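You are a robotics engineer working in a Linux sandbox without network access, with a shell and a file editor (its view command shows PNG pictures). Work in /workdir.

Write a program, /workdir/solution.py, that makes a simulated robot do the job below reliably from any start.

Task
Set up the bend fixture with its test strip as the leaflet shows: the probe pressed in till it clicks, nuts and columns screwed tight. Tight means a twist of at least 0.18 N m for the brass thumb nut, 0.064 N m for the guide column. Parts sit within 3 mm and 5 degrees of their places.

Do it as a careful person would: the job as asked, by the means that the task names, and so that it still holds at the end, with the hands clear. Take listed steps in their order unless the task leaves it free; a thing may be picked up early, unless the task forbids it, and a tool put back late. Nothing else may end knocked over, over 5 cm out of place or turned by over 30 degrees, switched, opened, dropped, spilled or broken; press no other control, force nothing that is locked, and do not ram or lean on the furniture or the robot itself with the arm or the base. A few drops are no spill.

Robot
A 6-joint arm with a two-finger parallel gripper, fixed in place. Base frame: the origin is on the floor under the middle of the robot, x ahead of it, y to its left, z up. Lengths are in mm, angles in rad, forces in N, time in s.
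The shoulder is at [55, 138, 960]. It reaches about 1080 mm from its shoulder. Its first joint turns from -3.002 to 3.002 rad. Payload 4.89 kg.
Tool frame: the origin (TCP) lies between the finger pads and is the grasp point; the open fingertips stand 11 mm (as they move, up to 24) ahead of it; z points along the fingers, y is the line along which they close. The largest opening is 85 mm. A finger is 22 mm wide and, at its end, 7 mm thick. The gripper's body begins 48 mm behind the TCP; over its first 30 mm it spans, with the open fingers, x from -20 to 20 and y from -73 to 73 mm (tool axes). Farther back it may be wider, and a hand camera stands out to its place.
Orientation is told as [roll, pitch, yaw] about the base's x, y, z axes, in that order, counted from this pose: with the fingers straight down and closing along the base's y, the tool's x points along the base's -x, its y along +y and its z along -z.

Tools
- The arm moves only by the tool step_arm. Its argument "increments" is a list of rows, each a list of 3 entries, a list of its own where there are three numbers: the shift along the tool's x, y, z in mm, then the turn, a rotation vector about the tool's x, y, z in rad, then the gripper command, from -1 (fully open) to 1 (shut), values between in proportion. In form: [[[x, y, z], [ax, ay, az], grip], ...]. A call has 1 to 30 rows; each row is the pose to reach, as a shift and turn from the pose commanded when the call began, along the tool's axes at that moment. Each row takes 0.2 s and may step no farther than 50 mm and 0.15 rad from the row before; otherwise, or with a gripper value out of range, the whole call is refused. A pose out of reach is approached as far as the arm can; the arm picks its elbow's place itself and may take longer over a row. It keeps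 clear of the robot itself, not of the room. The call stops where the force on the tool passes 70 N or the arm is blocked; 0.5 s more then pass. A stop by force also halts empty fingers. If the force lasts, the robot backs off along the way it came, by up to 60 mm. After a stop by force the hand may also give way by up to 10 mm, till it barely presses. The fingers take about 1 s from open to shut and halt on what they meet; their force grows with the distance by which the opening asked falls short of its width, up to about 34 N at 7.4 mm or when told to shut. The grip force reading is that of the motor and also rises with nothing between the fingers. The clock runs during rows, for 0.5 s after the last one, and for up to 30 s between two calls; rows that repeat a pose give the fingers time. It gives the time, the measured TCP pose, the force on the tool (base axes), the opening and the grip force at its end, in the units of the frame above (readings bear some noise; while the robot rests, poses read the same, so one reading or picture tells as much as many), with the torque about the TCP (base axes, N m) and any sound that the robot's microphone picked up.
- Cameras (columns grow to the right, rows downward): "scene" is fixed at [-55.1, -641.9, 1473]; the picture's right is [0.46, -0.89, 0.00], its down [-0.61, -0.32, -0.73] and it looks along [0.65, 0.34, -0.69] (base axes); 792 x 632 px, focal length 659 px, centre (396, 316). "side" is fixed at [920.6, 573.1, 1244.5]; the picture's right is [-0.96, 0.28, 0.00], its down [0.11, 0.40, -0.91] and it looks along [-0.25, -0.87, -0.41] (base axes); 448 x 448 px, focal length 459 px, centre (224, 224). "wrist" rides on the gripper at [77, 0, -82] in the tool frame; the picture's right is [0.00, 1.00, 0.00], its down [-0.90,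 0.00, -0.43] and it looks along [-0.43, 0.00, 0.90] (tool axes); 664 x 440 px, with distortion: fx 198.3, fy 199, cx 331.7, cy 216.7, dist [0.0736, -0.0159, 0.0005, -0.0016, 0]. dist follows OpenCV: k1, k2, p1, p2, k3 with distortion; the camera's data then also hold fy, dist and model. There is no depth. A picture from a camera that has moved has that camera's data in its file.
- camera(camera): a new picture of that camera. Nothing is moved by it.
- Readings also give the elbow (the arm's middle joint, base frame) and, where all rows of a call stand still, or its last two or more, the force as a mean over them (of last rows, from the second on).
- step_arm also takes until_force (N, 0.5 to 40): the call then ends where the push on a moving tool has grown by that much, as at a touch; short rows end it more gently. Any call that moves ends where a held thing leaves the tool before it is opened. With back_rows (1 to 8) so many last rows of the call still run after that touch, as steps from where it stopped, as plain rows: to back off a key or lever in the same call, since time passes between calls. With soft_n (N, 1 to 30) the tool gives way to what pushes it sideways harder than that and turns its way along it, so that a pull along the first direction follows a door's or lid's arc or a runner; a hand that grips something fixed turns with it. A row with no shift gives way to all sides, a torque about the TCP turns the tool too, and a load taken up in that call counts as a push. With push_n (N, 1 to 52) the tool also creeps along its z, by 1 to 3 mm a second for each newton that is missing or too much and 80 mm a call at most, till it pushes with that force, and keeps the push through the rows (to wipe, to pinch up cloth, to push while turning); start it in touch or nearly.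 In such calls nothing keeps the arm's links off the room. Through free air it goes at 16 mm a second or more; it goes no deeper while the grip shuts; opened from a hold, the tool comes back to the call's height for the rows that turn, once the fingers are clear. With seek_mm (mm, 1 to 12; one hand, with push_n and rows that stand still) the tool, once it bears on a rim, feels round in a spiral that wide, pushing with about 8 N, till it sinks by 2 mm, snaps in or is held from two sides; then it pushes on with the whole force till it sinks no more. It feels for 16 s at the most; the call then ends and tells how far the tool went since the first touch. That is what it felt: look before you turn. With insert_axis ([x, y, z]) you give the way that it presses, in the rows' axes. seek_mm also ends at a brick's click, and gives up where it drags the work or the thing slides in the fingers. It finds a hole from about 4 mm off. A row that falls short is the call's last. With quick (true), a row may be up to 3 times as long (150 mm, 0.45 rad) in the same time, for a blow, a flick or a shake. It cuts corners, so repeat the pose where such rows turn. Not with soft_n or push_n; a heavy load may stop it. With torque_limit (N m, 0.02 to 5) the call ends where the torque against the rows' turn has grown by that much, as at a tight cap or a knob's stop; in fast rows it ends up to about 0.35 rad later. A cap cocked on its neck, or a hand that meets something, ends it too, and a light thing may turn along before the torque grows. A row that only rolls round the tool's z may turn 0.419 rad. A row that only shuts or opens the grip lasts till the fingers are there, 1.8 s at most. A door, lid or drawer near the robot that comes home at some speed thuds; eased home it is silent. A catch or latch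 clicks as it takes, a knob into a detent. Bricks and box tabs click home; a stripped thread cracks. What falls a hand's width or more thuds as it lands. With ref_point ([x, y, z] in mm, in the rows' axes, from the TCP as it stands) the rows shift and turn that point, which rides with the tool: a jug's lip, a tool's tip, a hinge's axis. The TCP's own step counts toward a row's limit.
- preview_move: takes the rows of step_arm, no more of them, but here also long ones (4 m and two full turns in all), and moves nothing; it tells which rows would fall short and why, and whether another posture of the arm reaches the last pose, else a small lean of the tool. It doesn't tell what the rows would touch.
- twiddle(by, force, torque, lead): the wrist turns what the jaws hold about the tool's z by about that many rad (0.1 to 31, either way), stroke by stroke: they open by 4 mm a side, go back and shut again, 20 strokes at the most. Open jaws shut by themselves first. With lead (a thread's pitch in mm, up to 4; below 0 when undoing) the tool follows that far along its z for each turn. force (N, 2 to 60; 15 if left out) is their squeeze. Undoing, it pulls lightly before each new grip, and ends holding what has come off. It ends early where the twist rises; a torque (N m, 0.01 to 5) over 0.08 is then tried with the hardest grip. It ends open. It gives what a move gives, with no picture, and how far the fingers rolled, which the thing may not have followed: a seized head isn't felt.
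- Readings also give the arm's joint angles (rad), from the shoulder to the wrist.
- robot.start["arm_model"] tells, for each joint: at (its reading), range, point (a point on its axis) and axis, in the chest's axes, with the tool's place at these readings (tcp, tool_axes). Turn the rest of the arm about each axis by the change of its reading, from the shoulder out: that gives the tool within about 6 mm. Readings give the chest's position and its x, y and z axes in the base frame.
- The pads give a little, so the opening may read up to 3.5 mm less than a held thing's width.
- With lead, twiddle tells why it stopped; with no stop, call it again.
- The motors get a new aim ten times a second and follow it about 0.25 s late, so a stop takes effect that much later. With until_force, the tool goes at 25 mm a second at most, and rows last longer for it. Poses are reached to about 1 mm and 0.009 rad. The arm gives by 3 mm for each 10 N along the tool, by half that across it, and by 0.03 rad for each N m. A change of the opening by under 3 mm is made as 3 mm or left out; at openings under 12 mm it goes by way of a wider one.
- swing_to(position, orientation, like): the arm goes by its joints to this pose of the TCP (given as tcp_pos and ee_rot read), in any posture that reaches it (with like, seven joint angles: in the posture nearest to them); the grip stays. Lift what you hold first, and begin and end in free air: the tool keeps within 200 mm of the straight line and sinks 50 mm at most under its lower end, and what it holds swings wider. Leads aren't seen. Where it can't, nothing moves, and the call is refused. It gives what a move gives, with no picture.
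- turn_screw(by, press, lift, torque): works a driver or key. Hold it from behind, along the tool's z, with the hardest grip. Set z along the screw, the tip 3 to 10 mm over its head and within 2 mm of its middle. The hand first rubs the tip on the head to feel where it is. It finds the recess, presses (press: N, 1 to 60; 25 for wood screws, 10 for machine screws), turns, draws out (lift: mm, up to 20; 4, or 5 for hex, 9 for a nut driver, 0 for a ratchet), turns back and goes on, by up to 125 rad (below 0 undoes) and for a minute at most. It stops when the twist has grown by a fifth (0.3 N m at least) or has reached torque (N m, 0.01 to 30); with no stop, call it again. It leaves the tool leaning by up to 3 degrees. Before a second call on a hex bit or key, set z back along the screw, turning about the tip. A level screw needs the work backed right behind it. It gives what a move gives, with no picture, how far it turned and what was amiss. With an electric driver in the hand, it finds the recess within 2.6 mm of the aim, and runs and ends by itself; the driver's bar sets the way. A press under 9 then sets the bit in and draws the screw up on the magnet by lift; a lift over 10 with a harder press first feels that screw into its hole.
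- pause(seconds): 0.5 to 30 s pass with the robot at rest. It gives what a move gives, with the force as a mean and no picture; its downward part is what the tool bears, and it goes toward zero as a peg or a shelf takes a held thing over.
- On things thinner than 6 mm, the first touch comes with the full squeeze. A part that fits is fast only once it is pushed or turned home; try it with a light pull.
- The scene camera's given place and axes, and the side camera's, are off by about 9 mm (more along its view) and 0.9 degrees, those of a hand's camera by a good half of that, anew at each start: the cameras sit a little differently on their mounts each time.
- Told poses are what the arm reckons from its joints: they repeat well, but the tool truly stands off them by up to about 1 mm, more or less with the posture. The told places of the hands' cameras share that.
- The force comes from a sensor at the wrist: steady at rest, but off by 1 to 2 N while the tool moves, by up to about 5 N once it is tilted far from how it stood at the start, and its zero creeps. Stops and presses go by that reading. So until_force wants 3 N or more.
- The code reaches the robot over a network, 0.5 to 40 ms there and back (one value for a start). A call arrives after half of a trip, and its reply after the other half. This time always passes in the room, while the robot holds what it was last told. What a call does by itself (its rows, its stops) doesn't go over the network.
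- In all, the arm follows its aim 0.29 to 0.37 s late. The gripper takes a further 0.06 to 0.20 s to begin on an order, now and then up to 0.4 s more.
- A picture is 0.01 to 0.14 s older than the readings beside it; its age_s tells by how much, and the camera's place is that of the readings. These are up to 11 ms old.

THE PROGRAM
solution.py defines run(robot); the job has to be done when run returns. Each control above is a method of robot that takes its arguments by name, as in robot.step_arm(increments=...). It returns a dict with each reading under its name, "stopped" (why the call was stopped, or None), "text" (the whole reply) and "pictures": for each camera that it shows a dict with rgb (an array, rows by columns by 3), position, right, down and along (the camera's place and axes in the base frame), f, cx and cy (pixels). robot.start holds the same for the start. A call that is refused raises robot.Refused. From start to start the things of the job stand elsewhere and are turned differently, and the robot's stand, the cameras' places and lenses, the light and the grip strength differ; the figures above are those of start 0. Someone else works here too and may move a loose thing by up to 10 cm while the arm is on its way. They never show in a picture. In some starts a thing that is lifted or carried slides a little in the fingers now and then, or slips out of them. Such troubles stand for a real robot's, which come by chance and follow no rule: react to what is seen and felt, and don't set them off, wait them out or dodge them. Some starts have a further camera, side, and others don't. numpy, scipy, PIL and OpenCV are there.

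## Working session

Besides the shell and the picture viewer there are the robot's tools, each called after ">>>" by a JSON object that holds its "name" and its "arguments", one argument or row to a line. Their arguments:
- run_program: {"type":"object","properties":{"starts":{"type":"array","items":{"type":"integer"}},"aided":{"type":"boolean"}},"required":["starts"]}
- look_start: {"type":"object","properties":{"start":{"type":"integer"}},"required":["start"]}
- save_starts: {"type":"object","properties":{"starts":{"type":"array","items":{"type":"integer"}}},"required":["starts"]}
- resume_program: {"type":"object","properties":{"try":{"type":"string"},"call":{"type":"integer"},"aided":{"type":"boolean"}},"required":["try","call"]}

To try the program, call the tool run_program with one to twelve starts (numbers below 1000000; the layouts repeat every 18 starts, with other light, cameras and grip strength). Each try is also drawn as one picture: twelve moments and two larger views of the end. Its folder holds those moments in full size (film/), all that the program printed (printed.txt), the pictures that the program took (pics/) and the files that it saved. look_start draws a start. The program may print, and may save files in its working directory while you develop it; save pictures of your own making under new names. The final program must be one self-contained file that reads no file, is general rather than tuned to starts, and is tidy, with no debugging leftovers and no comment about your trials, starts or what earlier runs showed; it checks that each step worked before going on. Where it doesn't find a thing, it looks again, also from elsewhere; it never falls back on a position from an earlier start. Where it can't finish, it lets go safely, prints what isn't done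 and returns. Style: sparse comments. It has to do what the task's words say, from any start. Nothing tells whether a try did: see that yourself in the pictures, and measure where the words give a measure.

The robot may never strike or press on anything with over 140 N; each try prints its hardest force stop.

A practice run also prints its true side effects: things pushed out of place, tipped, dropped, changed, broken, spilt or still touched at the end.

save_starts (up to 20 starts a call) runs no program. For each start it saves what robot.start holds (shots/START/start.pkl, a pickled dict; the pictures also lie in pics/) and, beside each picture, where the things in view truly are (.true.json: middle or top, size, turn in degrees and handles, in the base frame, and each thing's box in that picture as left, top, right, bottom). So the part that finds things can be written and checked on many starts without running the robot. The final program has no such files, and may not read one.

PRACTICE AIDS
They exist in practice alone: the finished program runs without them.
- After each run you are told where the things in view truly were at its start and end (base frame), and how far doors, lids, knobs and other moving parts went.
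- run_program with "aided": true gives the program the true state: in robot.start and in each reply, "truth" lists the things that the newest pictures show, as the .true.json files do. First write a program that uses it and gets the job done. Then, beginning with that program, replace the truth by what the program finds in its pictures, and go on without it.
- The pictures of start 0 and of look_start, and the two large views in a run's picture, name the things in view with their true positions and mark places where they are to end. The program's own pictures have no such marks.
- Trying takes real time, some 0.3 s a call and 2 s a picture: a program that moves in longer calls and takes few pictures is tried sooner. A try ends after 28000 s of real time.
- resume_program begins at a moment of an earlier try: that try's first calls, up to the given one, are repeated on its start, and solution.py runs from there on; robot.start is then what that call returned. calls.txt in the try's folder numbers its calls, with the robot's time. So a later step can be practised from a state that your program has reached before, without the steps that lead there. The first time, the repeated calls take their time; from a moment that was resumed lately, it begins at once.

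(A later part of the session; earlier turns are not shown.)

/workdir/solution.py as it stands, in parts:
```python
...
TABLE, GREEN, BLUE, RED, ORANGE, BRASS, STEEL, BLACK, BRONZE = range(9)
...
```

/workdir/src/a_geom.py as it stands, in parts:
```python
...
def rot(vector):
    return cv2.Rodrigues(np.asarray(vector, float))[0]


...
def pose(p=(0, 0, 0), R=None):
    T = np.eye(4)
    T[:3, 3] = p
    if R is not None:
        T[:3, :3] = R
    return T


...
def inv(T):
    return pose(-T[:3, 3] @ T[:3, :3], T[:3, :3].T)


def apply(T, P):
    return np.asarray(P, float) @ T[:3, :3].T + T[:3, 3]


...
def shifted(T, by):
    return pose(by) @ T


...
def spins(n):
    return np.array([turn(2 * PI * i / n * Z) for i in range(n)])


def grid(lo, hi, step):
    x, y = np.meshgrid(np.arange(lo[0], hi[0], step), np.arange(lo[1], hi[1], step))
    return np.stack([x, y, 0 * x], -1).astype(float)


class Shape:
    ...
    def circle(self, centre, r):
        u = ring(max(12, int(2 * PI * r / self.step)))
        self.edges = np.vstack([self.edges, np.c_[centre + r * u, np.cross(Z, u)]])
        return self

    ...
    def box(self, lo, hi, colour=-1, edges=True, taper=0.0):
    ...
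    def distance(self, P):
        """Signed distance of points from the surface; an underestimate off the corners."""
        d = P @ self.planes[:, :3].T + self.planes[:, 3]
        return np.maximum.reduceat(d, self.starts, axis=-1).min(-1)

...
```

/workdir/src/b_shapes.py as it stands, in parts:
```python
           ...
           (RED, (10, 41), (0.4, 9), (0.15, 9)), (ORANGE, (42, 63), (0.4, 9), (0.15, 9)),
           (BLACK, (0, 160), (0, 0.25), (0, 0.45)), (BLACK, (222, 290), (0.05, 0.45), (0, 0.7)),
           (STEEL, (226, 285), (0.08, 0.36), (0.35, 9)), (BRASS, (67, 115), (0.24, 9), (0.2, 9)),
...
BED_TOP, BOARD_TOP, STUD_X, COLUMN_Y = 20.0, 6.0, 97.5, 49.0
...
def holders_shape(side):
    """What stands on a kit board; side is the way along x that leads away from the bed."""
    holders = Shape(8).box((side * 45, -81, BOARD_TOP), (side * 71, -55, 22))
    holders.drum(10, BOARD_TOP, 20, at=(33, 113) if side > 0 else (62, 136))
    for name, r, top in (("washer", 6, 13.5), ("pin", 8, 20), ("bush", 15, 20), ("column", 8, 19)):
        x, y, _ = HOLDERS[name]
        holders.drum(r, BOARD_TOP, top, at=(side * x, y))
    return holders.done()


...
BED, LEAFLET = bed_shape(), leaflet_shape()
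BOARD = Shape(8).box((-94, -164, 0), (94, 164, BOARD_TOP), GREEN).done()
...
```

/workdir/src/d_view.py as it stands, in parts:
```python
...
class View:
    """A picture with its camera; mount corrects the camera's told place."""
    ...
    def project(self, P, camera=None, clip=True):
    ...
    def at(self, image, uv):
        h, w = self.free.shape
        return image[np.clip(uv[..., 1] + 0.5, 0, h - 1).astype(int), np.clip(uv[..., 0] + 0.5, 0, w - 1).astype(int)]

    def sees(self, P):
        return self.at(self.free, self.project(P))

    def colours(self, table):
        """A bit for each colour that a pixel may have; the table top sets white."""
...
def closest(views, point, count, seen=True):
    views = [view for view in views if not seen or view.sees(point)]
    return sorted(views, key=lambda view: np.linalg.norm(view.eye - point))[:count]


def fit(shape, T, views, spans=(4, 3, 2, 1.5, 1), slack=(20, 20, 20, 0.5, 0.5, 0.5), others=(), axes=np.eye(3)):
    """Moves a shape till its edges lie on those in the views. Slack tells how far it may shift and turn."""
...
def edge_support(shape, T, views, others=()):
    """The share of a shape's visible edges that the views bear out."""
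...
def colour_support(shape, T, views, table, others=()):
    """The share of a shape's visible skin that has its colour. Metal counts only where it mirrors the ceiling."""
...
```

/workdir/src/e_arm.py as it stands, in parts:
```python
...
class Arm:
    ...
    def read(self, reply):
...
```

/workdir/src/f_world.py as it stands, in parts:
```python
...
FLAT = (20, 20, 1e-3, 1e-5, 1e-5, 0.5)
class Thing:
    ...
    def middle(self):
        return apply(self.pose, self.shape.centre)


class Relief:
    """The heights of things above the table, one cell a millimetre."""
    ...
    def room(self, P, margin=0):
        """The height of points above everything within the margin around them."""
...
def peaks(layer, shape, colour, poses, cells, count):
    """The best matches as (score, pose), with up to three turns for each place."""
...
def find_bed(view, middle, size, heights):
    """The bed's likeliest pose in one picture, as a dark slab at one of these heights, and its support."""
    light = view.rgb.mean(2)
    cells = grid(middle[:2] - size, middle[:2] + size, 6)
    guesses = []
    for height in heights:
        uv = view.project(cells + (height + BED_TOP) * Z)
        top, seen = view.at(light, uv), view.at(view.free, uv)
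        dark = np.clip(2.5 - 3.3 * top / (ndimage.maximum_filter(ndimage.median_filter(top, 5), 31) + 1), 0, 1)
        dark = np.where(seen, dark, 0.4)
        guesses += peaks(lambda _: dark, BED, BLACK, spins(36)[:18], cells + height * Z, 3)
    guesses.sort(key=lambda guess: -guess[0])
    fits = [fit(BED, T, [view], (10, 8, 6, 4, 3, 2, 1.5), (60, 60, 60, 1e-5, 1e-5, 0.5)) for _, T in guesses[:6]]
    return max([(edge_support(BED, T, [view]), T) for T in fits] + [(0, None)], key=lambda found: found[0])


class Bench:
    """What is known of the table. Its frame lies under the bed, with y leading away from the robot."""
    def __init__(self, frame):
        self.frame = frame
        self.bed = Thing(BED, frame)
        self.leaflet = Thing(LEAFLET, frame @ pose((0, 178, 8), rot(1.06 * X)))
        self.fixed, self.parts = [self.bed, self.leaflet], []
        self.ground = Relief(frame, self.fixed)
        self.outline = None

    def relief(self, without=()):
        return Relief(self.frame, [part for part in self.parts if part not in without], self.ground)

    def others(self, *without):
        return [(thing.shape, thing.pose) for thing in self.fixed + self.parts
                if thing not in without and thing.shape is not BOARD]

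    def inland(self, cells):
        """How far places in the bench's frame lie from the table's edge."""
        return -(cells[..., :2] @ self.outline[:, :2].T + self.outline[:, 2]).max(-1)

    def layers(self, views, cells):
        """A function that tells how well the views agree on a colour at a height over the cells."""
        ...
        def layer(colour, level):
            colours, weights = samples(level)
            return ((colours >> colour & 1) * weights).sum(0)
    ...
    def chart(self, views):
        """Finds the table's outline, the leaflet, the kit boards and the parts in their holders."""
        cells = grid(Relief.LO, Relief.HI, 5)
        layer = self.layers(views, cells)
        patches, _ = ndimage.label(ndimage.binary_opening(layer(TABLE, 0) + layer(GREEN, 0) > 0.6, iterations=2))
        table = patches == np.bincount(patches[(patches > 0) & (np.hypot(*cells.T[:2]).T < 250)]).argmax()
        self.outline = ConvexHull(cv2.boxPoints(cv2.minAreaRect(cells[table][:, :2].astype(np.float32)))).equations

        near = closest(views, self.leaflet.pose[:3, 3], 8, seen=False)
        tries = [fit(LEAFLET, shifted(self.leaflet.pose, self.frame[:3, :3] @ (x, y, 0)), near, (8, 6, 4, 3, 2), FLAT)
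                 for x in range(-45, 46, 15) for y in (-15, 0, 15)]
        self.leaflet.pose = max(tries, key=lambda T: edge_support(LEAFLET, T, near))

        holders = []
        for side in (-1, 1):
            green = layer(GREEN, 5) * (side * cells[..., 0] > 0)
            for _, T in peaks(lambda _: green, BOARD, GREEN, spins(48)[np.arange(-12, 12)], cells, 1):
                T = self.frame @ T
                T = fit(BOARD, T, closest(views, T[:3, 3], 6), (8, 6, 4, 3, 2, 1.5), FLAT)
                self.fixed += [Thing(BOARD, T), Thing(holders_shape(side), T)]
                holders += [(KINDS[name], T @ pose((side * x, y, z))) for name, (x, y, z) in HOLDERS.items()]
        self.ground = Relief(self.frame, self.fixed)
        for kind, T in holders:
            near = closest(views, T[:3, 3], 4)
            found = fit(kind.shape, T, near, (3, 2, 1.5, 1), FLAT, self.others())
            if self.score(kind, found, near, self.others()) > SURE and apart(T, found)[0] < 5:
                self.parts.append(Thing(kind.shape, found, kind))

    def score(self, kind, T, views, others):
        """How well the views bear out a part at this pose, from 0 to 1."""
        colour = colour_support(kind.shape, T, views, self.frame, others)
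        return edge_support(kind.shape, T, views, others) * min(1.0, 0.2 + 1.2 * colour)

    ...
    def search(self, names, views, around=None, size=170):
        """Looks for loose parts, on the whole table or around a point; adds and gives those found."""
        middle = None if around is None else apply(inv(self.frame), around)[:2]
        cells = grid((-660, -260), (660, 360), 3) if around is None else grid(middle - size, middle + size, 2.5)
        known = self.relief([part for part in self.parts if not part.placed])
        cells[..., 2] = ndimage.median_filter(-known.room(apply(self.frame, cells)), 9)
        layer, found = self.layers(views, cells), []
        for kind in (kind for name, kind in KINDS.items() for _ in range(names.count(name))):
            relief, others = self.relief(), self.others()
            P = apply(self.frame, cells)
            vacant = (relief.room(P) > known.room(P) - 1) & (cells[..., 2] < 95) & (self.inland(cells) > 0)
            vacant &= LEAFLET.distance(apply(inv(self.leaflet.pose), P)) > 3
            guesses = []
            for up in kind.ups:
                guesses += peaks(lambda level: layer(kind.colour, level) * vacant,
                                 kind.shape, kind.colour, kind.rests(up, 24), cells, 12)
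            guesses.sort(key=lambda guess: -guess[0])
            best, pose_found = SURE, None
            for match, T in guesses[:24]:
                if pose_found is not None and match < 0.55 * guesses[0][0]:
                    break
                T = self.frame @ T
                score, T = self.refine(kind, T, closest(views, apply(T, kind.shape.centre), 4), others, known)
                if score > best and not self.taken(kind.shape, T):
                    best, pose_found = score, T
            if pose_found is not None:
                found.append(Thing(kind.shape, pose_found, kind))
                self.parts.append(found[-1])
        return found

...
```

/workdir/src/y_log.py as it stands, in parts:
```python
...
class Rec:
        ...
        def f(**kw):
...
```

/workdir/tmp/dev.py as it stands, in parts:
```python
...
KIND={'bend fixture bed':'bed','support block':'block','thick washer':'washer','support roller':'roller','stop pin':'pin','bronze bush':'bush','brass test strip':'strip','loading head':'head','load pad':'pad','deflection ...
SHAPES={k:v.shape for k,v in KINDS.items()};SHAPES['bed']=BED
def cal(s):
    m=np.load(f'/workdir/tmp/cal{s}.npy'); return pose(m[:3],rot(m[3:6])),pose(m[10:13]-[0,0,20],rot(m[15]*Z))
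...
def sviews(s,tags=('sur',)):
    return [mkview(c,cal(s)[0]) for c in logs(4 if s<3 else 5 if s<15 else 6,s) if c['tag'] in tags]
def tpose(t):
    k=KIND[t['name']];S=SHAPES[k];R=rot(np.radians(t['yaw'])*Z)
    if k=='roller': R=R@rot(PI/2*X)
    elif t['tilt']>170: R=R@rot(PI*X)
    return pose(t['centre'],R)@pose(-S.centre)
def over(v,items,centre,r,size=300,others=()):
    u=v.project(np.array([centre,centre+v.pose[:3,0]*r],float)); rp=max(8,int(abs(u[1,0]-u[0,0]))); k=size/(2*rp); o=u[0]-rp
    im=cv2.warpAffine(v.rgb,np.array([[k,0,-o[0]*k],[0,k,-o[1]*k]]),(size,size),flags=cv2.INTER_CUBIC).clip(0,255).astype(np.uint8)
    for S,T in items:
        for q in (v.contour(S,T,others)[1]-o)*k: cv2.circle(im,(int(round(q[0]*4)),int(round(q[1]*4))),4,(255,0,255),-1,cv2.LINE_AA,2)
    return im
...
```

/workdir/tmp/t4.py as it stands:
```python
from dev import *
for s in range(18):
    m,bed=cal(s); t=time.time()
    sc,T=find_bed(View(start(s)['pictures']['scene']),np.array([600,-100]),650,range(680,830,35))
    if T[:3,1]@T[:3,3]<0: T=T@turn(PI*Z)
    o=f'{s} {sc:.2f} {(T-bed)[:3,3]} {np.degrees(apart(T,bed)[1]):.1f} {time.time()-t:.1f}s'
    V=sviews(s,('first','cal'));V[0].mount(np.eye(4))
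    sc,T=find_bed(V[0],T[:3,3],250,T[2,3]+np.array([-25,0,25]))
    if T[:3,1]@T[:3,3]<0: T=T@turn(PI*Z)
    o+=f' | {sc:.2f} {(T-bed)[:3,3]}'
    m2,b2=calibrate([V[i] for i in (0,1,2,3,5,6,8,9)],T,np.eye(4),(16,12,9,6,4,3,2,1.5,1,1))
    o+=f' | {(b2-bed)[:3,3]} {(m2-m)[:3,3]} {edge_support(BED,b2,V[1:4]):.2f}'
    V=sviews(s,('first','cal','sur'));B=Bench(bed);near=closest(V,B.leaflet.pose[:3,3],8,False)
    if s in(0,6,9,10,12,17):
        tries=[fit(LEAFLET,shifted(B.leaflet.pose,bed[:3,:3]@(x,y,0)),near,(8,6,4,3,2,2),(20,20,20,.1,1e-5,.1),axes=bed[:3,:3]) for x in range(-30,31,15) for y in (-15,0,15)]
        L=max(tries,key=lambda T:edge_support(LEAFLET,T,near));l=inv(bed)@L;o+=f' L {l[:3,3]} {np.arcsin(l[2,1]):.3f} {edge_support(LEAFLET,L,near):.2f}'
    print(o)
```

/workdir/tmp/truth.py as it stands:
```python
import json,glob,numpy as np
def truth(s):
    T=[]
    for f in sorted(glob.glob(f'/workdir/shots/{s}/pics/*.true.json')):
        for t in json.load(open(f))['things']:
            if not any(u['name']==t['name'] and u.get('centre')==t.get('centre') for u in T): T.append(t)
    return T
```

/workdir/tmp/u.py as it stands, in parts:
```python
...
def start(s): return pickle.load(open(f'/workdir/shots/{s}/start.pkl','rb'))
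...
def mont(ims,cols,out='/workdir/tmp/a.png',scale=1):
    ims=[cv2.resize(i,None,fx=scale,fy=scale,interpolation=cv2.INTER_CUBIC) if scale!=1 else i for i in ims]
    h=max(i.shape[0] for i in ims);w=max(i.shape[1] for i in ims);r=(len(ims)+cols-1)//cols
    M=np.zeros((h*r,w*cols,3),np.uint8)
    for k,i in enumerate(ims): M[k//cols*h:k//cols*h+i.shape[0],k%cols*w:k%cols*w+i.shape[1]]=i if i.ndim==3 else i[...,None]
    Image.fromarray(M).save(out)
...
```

```bash
cd /workdir && python3 - <<'E'
s=open('/workdir/src/f_world.py').read()
s=s.replace('''        top, seen = view.at(light, uv), view.at(view.free, uv)
        dark = np.clip(2.5 - 3.3 * top / (ndimage.maximum_filter(ndimage.median_filter(top, 5), 31) + 1), 0, 1)
        dark = np.where(seen, dark, 0.4)
''','''        top, seen = view.at(light, uv), view.at(view.free, uv)
        around = ndimage.grey_closing(ndimage.median_filter(top * seen, 5), 33)
        dark = np.where(seen, np.clip(2.5 - 3.3 * top / (around + 1), 0, 1), 0.3)
''')
s=s.replace('guesses[:6]]','guesses]')
s=s.replace('pose((0, 178, 8), rot(1.06 * X))','pose((0, 186, 6), rot(1.055 * X))')
open('/workdir/src/f_world.py','w').write(s)
E
cd tmp && sed -i 's/if s in(0,6,9,10,12,17)/if 0/' t4.py && python3 t4.py; cat > t7.py <<'E'
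from dev import *
NEED=['probe','strip','head','pad']+2*['block','washer','nut','roller','pin','column','bush']
def go(s):
    m,bed=cal(s); V=sviews(s,('first','cal','sur'));V=V[:3]+V[8:];B=Bench(bed);t=time.time()
    B.chart(V);t1=time.time()-t
    miss=list(NEED)
    for p in B.parts:
        if p.kind.name in miss: miss.remove(p.kind.name)
    nh=len(B.parts)
    for p in B.search(miss,V): miss.remove(p.kind.name)
    o=f'{s} {t1:.0f}s {time.time()-t:.0f}s held{nh} miss{miss} front{B.inland(np.zeros(3)):.0f} L{edge_support(LEAFLET,B.leaflet.pose,V):.2f}|'
    for i,p in enumerate(B.parts):
        n=p.kind.name;tr=[np.array(t['centre'])-p.middle for t in truth(s) if KIND.get(t['name'])==n]
        e=min([np.linalg.norm(d) for d in tr]+[999]);sc=B.score(p.kind,p.pose,closest(V,p.middle,4),B.others(p))
        if sc<.4 or (e>3 and n not in('column','nut')): o+=f' {n}:{sc:.2f}'+(f'/{e:.0f}mm' if e>3 and n!='column' else '')
    print(o,flush=True)
    pickle.dump(([(p.kind.name,p.pose) for p in B.parts],[f.pose for f in B.fixed],B.outline),open(f'w{s}.pkl','wb'))
for s in sys.argv[1:]: go(int(s))
E
export OMP_NUM_THREADS=1 OPENBLAS_NUM_THREADS=1; python3 t7.py 0 1 2 3 4 5 6 7 8 > o1 2>&1 & python3 t7.py 9 10 11 12 13 14 15 16 17 > o2 2>&1; wait; cat o1 o2
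```

```text
0 0.69 [11.53  5.23 -2.65] 0.3 1.4s | 0.79 [-3.43  1.77  5.18] | [-0.05  0.   -0.23] [ 0.11 -0.02  0.22] 0.72
0 2s 16s held9 miss[] front352 L0.64| head:0.51/5mm roller:0.24/168mm
1 2s 16s held9 miss[] front308 L0.74| pad:0.48/999mm roller:0.31/190mm
2 2s 17s held9 miss['roller'] front315 L0.60| roller:0.33/5mm
3 2s 16s held9 miss['pad', 'roller'] front350 L0.55|
4 2s 17s held9 miss['pad'] front313 L0.72| roller:0.25/363mm
5 2s 17s held9 miss['pad', 'roller'] front320 L0.60| roller:0.38/3mm
6 2s 14s held9 miss['roller'] front301 L0.59| pad:0.37 roller:0.31/209mm
7 2s 14s held9 miss[] front362 L0.34| roller:0.29/5mm
8 2s 14s held9 miss['roller', 'block', 'roller'] front335 L0.50| pin:0.33
9 2s 15s held9 miss[] front296 L0.48| head:0.35/9mm roller:0.47/3mm
10 2s 16s held9 miss[] front270 L0.54| pad:0.40/5mm roller:0.33/4mm
11 2s 18s held9 miss[] front250 L0.58| head:0.35/8mm probe:0.41/4mm pad:0.40/3mm roller:0.41/5mm roller:0.35/353mm
12 2s 16s held9 miss[] front310 L0.60| pad:0.31 roller:0.48/310mm
13 2s 18s held9 miss['pad'] front357 L0.53| block:0.36 roller:0.64/4mm
14 2s 16s held9 miss['pad'] front395 L0.56| strip:0.50/3mm block:0.41/5mm block:0.33/403mm roller:0.28/429mm roller:0.27/3mm
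15 2s 18s held9 miss[] front333 L0.65|
16 2s 16s held9 miss[] front257 L0.64| head:0.37 pad:0.28
17 2s 15s held9 miss['pad'] front250 L0.47| pin:0.47/3mm block:0.51/3mm roller:0.33/3mm roller:0.29/5mmTraceback (most recent call last):
  File "/workdir/tmp/t4.py", line 9, in <module>
    if T[:3,1]@T[:3,3]<0: T=T@turn(PI*Z)
       ~^^^^^^
TypeError: 'NoneType' object is not subscriptable
```

```bash
cd /workdir/tmp && cat > t8.py <<'E'
from dev import *
ims=[cv2.resize(start(s)['pictures']['scene']['rgb'],(500,380)) for s in (1,2,13)]
for s in (8,14,6):
    m,bed=cal(s); V=sviews(s,('first','cal','sur'));V=V[:3]+V[8:];B=Bench(bed)
    cells=grid((-625,-330),(625,360),2.5);L=B.layers(V,cells)
    a=np.dstack([L(STEEL,15),L(GREEN,5)*.4,L(BLACK,25)])[::-1]
    b=np.dstack([L(TABLE,0)]*3)[::-1][-100:]
    ims.append((np.vstack([a,b])*255).astype(np.uint8))
for s in (8,14,6):
    ims.append(cv2.resize(sviews(s)[0].rgb.astype(np.uint8),(500,331)))
mont(ims,3)
E
python3 t8.py
```

```text
(no output)
```

View /workdir/tmp/a.png

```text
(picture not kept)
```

```bash
cd /workdir && python3 - <<'E'
s=open('/workdir/src/f_world.py').read()
old=s[s.index('        patches, _ = ndimage.label'):s.index('        near = closest(views, self.leaflet')]
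new='''        bare = layer(TABLE, 0) + layer(GREEN, 0) > 0.5
        inner = (abs(cells[..., 0]) > 220) & (abs(cells[..., 0]) < 560), abs(cells[..., 1]) < 190
        self.outline = np.array([Relief.LO, Relief.HI], float)
        for axis, band in enumerate(inner[::-1]):
            along = cells[..., axis].mean(axis)
            off = along[(bare & band).sum(axis) < 0.4 * band.sum(axis)]
            beyond = (420, 180)[axis]
            self.outline[:, axis] = off[off < -beyond].max(initial=along[0]), off[off > beyond].min(initial=along[-1])

'''
s=s.replace(old,new).replace('cells = grid(Relief.LO, Relief.HI, 5)','cells = grid(Relief.LO, Relief.HI, 4)')
s=s.replace('''-(cells[..., :2] @ self.outline[:, :2].T + self.outline[:, 2]).max(-1)''','np.minimum(cells[..., :2] - self.outline[0], self.outline[1] - cells[..., :2]).min(-1)')
s=s.replace('''            P = apply(self.frame, cells)
            vacant = (relief.room(P) > known.room(P) - 1) & (cells[..., 2] < 95) & (self.inland(cells) > 0)
            vacant &= LEAFLET.distance(apply(inv(self.leaflet.pose), P)) > 3
''','''            alike = [thing for thing in self.fixed[kind.colour not in (STEEL, BLACK):] if thing.shape is not BOARD]
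            cover = Relief(self.frame, alike + [part for part in self.parts if not part.placed])
            vacant = (cover.room(apply(self.frame, cells * (1, 1, 0)), 2) > -1) & (cells[..., 1] > self.outline[0, 1])
''')
open('/workdir/src/f_world.py','w').write(s)
s=open('/workdir/src/b_shapes.py').read()
s=s.replace('(0.05, 0.45), (0, 0.7))','(0.08, 0.45), (0, 0.9))')
s=s.replace('''(side * 71, -55, 22))
''','''(side * 71, -55, 22))
    holders.box((-39, -160, BOARD_TOP), (39, -143, BOARD_TOP + 0.2))
''').replace('What stands on a kit board; side is','The holders and the label of a kit board; side is')
open('/workdir/src/b_shapes.py','w').write(s)
E
cd tmp; cat > t8.py <<'E'
from dev import *
ims=[]
for s in (1,2,4):
    view=View(start(s)['pictures']['scene']);light=view.rgb.mean(2);middle=np.array([600,-100]);size=650
    cells = grid(middle[:2] - size, middle[:2] + size, 6)
    uv = view.project(cells + 760 * Z)
    top, seen = view.at(light, uv), view.at(view.free, uv)
    around = ndimage.grey_closing(ndimage.median_filter(top * seen, 5), 33)
    dark = np.where(seen, np.clip(2.5 - 3.3 * top / (around + 1), 0, 1), 0.3)
    print([(round(a,2),T[:2,3]) for a,T in peaks(lambda _: dark, BED, BLACK, spins(36)[:18], cells + 740 * Z, 3)],cal(s)[1][:2,3])
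    i,j=((cal(s)[1][:2,3]-cells[0,0,:2])/6).astype(int);print(top[j+3,i+3],around[j,i])
E
python3 t8.py
cat > r7.sh <<'E'
export OMP_NUM_THREADS=1 OPENBLAS_NUM_THREADS=1; python3 $1 0 1 2 3 4 5 6 7 8 > o1 2>&1 & python3 $1 9 10 11 12 13 14 15 16 17 > o2 2>&1; wait; cat o1 o2
E
bash r7.sh t7.py
```

```text
[(np.float32(0.61), array([  52., -168.])), (np.float32(0.45), array([310., 120.])), (np.float32(0.44), array([1234., -678.]))] [ 659.53 -314.2 ]
149.33333 210.0
[(np.float32(0.47), array([ 730., -510.])), (np.float32(0.45), array([ 718., -510.])), (np.float32(0.44), array([838.,  90.]))] [ 624.86 -209.53]
143.0 220.66667
[(np.float32(0.55), array([1246., -738.])), (np.float32(0.55), array([1246., -738.])), (np.float32(0.37), array([ 436., -558.]))] [ 766.24 -278.66]
126.333336 188.33333
0 3s 18s held9 miss[] front220 L0.64| head:0.51/5mm roller:0.33/4mm
1 3s 18s held9 miss['roller', 'roller'] front220 L0.74|
2 3s 18s held9 miss['roller'] front248 L0.60| roller:0.33/5mm
3 3s 19s held9 miss[] front220 L0.55| roller:0.39
4 3s 18s held9 miss['roller'] front252 L0.72|
5 3s 19s held9 miss['roller'] front276 L0.60| head:0.30/30mm pad:0.36/4mm roller:0.38/3mm
6 3s 17s held9 miss['roller'] front256 L0.59|
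7 3s 18s held9 miss[] front220 L0.34| roller:0.29/5mm
8 2s 18s held9 miss['roller'] front220 L0.50| pin:0.33 block:0.28/277mm roller:0.37
9 3s 18s held9 miss[] front220 L0.48| head:0.35/9mm roller:0.47/3mm
10 3s 18s held9 miss[] front220 L0.54| roller:0.33/4mm
11 2s 20s held9 miss[] front252 L0.58| head:0.35/8mm probe:0.41/4mm roller:0.41/5mm roller:0.35/513mm
12 3s 16s held9 miss[] front220 L0.60| roller:0.48/310mm
13 3s 21s held9 miss[] front248 L0.53| block:0.34/112mm roller:0.64/4mm
14 3s 19s held9 miss[] front220 L0.56| strip:0.50/3mm pad:0.65/3mm block:0.41/5mm block:0.33/403mm roller:0.28/429mm roller:0.27/3mm
15 3s 18s held9 miss[] front220 L0.65|
16 3s 19s held9 miss[] front220 L0.64| head:0.37 pad:0.22/408mm
17 3s 19s held9 miss[] front220 L0.47| pin:0.47/3mm block:0.51/3mm roller:0.33/4mm roller:0.33/528mm
```

```bash
cd /workdir && sed -i 's/light = view.rgb.mean(2)/light = view.rgb[..., 0]/; s/np.clip(2.5 - 3.3 \* top/np.clip(4.4 - 5 * top/; s/cells + height \* Z, 3)/cells + height * Z, 5)/' src/f_world.py; cd tmp; python3 t4.py | cut -c1-110 > o3 & cd /workdir/tmp; cat > t8.py <<'E'
from dev import *
ims=[]
for s in (1,2,4,6,8,14,17):
    V=sviews(s,('first','cal','sur'));V=V[:3]+V[8:];B=Bench(cal(s)[1])
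    for t in truth(s):
        if KIND.get(t['name'])=='roller':
            T=shifted(tpose(t),[-.5,-.4,.6]);vs=closest(V,T[:3,3],4);S=SHAPES['roller'];T=fit(S,T,vs,(1.5,1,1),FLAT)
            print(s,round(edge_support(S,T,vs),2),round(colour_support(S,T,vs,B.frame),2),end=' | ')
            for v in (vs*2)[:2]:
                ims.append(over(v,[],T[:3,3],38,180))
                c=v.colours(B.frame);keep=v.rgb;v.rgb=np.dstack([c>>STEEL&1,(c>>GREEN&1)*.4,(c>>TABLE&1)*.6]).astype(np.float32)*255;ims.append(over(v,[],T[:3,3],38,180));v.rgb=keep
mont(ims,8)
E
python3 t8.py; wait; echo; cat o3
```

```text
1 0.38 0.65 | 1 0.57 0.51 | 2 0.4 0.85 | 2 0.4 0.72 | 4 0.54 0.61 | 4 0.53 0.87 | 6 0.59 0.36 | 6 0.64 0.62 | 8 0.25 0.64 | 8 0.34 0.73 | 14 0.24 0.74 | 14 0.38 0.82 | 17 0.35 0.79 | 17 0.32 0.89 | 
0 0.69 [11.23  5.04 -2.42] 0.3 2.5s | 0.79 [-3.43  1.77  5.18] | [-0.05  0.   -0.23] [ 0.11 -0.02  0.22] 0.72
1 0.82 [-6.58 -7.06 -7.48] 0.4 1.8s | 0.72 [-2.77  2.05 -5.72] | [ 0.04 -0.01 -0.02] [ 0.35 -0.06  0.17] 0.73
2 0.82 [-8.7 17.8 29.1] 1.1 1.9s | 0.77 [ 0.87 -4.49 -3.59] | [-0.02  0.03  0.23] [-0.39  0.11 -0.17] 0.67
3 0.80 [14.56 -2.97 -4.72] 0.7 2.1s | 0.73 [ 6.06 -1.52 -0.84] | [-0.03  0.01  0.12] [-0.17  0.05 -0.1 ] 0.66
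4 0.75 [-22.41 -14.88  -3.49] 0.3 1.8s | 0.76 [ 0.28 -2.52  3.3 ] | [-0.05 -0.05 -0.17] [0.32 0.07 0.24] 0.70
5 0.65 [16.47 15.24 -8.95] 0.4 1.9s | 0.75 [ 1.73  0.66 -5.36] | [0.   0.03 0.24] [-0.1   0.13 -0.18] 0.66
6 0.70 [-10.96   9.79  10.41] 0.5 1.8s | 0.75 [ 1.33 -2.1  -2.08] | [-0.02 -0.03  0.06] [0.35 0.14 0.06] 0.72
7 0.77 [-2.52 -3.68  8.36] 0.2 1.8s | 0.75 [ 1.23 -0.28  1.91] | [ 0.02 -0.03  0.11] [ 0.28 -0.03 -0.1 ] 0.64
8 0.51 [ 28.96  24.8  -12.67] 0.6 1.8s | 0.74 [-6.9  -1.48 -0.33] | [0.02 0.04 0.33] [ 0.23  0.32 -0.23] 0.61
9 0.49 [ 9.51 42.6  24.74] 0.9 1.8s | 0.77 [ 2.21 -9.08 -7.8 ] | [-0.04  0.09  0.33] [-0.33  0.16 -0.2 ] 0.73
10 0.75 [ 1.75  2.41 -6.31] 0.2 1.9s | 0.76 [  5.66  -8.68 -10.05] | [-0.04  0.01  0.06] [-0.03  0.19  0.05] 0
11 0.63 [11.3  11.43  0.96] 0.1 1.9s | 0.76 [5.32 3.42 6.63] | [-0.   0.   0.2] [ 0.15  0.07 -0.06] 0.71
12 0.84 [ -9.4  -10.06  -4.57] 0.1 2.0s | 0.78 [7.33 2.26 4.29] | [ 0.   -0.04  0.02] [ 0.24  0.05 -0.01] 0.65
13 0.82 [  0.35   9.33 -35.13] 0.8 2.0s | 0.79 [1.78 1.44 7.52] | [-0.02 -0.04 -0.03] [0.47 0.05 0.1 ] 0.72
14 0.80 [  6.95   7.45 -16.6 ] 0.5 1.8s | 0.75 [-3.92  8.91  8.79] | [ 0.02 -0.03  0.11] [ 0.37  0.06 -0.04] 0
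15 0.52 [ 9.04 19.29 13.59] 0.1 1.7s | 0.76 [-4.27  1.67  1.48] | [0.   0.04 0.36] [-0.05  0.17 -0.32] 0.71
16 0.65 [ -4.93  15.62 -19.92] 0.1 1.8s | 0.72 [ 8.87 -2.39 -4.35] | [0.01 0.02 0.08] [-0.25 -0.02 -0.03] 0.67
17 0.71 [  5.27  -4.84 -16.75] 0.7 2.2s | 0.75 [-3.58  1.51  8.96] | [-0.06 -0.    0.11] [-0.16  0.03 -0.14] 0
```

View /workdir/tmp/a.png

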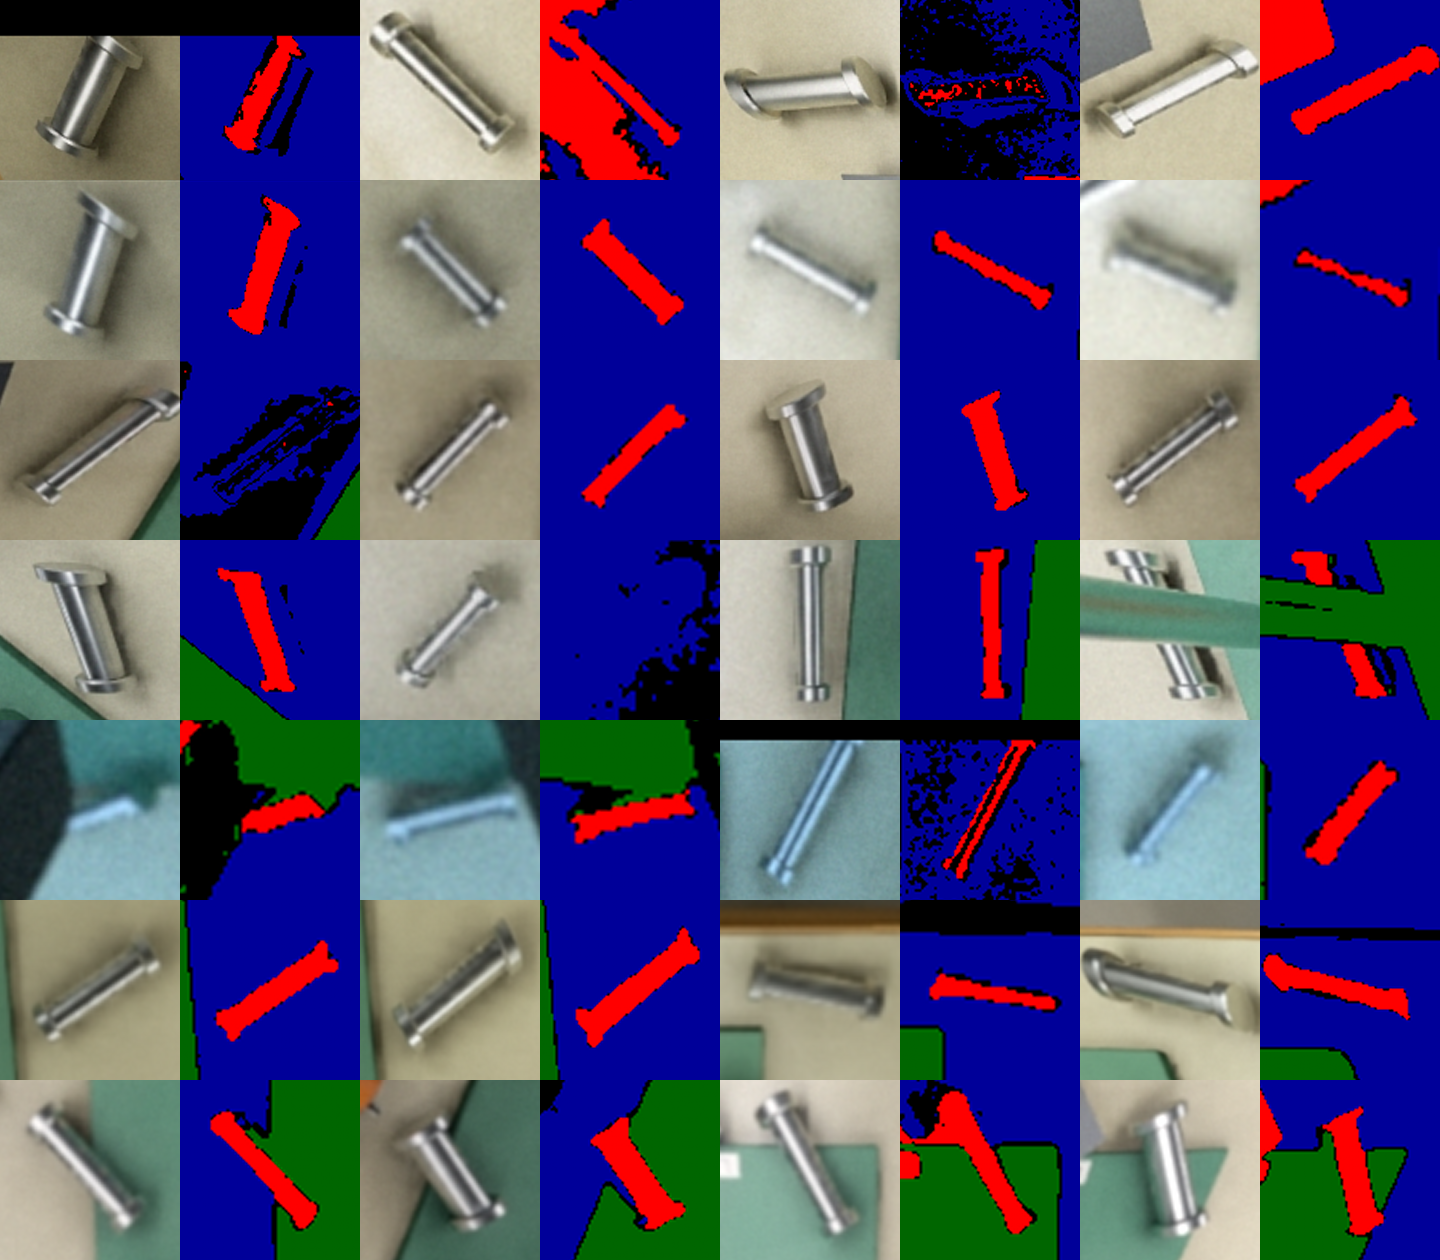

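```bash
cd /workdir/tmp; cat > t8.py <<'E'
from dev import *
ims=[];rng=np.random.default_rng(1)
for s in (1,4,6,8,13,14):
    V=sviews(s,('first','cal','sur'));V=V[:3]+V[8:];bed=cal(s)[1];im=np.zeros((400,510,3),np.uint8)
    g=grid((-560,-200),(560,160),10).reshape(-1,3);g=g[((abs(g[:,0])<190)&(abs(g[:,1])>95))|(abs(g[:,0])>430)]
    parts=pickle.load(open(f'w{s}.pkl','rb'))[0];v0=None
    for v in V:
        rgb=cv2.GaussianBlur(v.rgb,(0,0),.7)
        P=apply(bed,g);P=P[v.sees(P)];c=v.at(rgb,v.project(P));col=tuple(int(x) for x in rng.integers((60,60,0),(255,255,60)))
        y=((c[:,0]+c[:,1])/2-c[:,2])/c.mean(1);v0=np.median(y) if v0 is None else v0
        for a,b in zip(c.mean(1)[::2],y[::2]): cv2.circle(im,(int(a*2),int(160-(b-v0)*800)),0,col,-1)
        for k,T in parts:
            if k=='block':
                P=apply(T,grid((0,-16),(38,17),6).reshape(-1,3)+10*Z);P=P[v.sees(P)];c=v.at(rgb,v.project(P));y=((c[:,0]+c[:,1])/2-c[:,2])/c.mean(1)
                for a,b in zip(c.mean(1),y): cv2.circle(im,(int(a*2),int(160-(b-v0)*800)),1,(120,160,255),-1)
    ims.append(im)
mont(ims,3)
E
python3 t8.py
```

```text
(no output)
```

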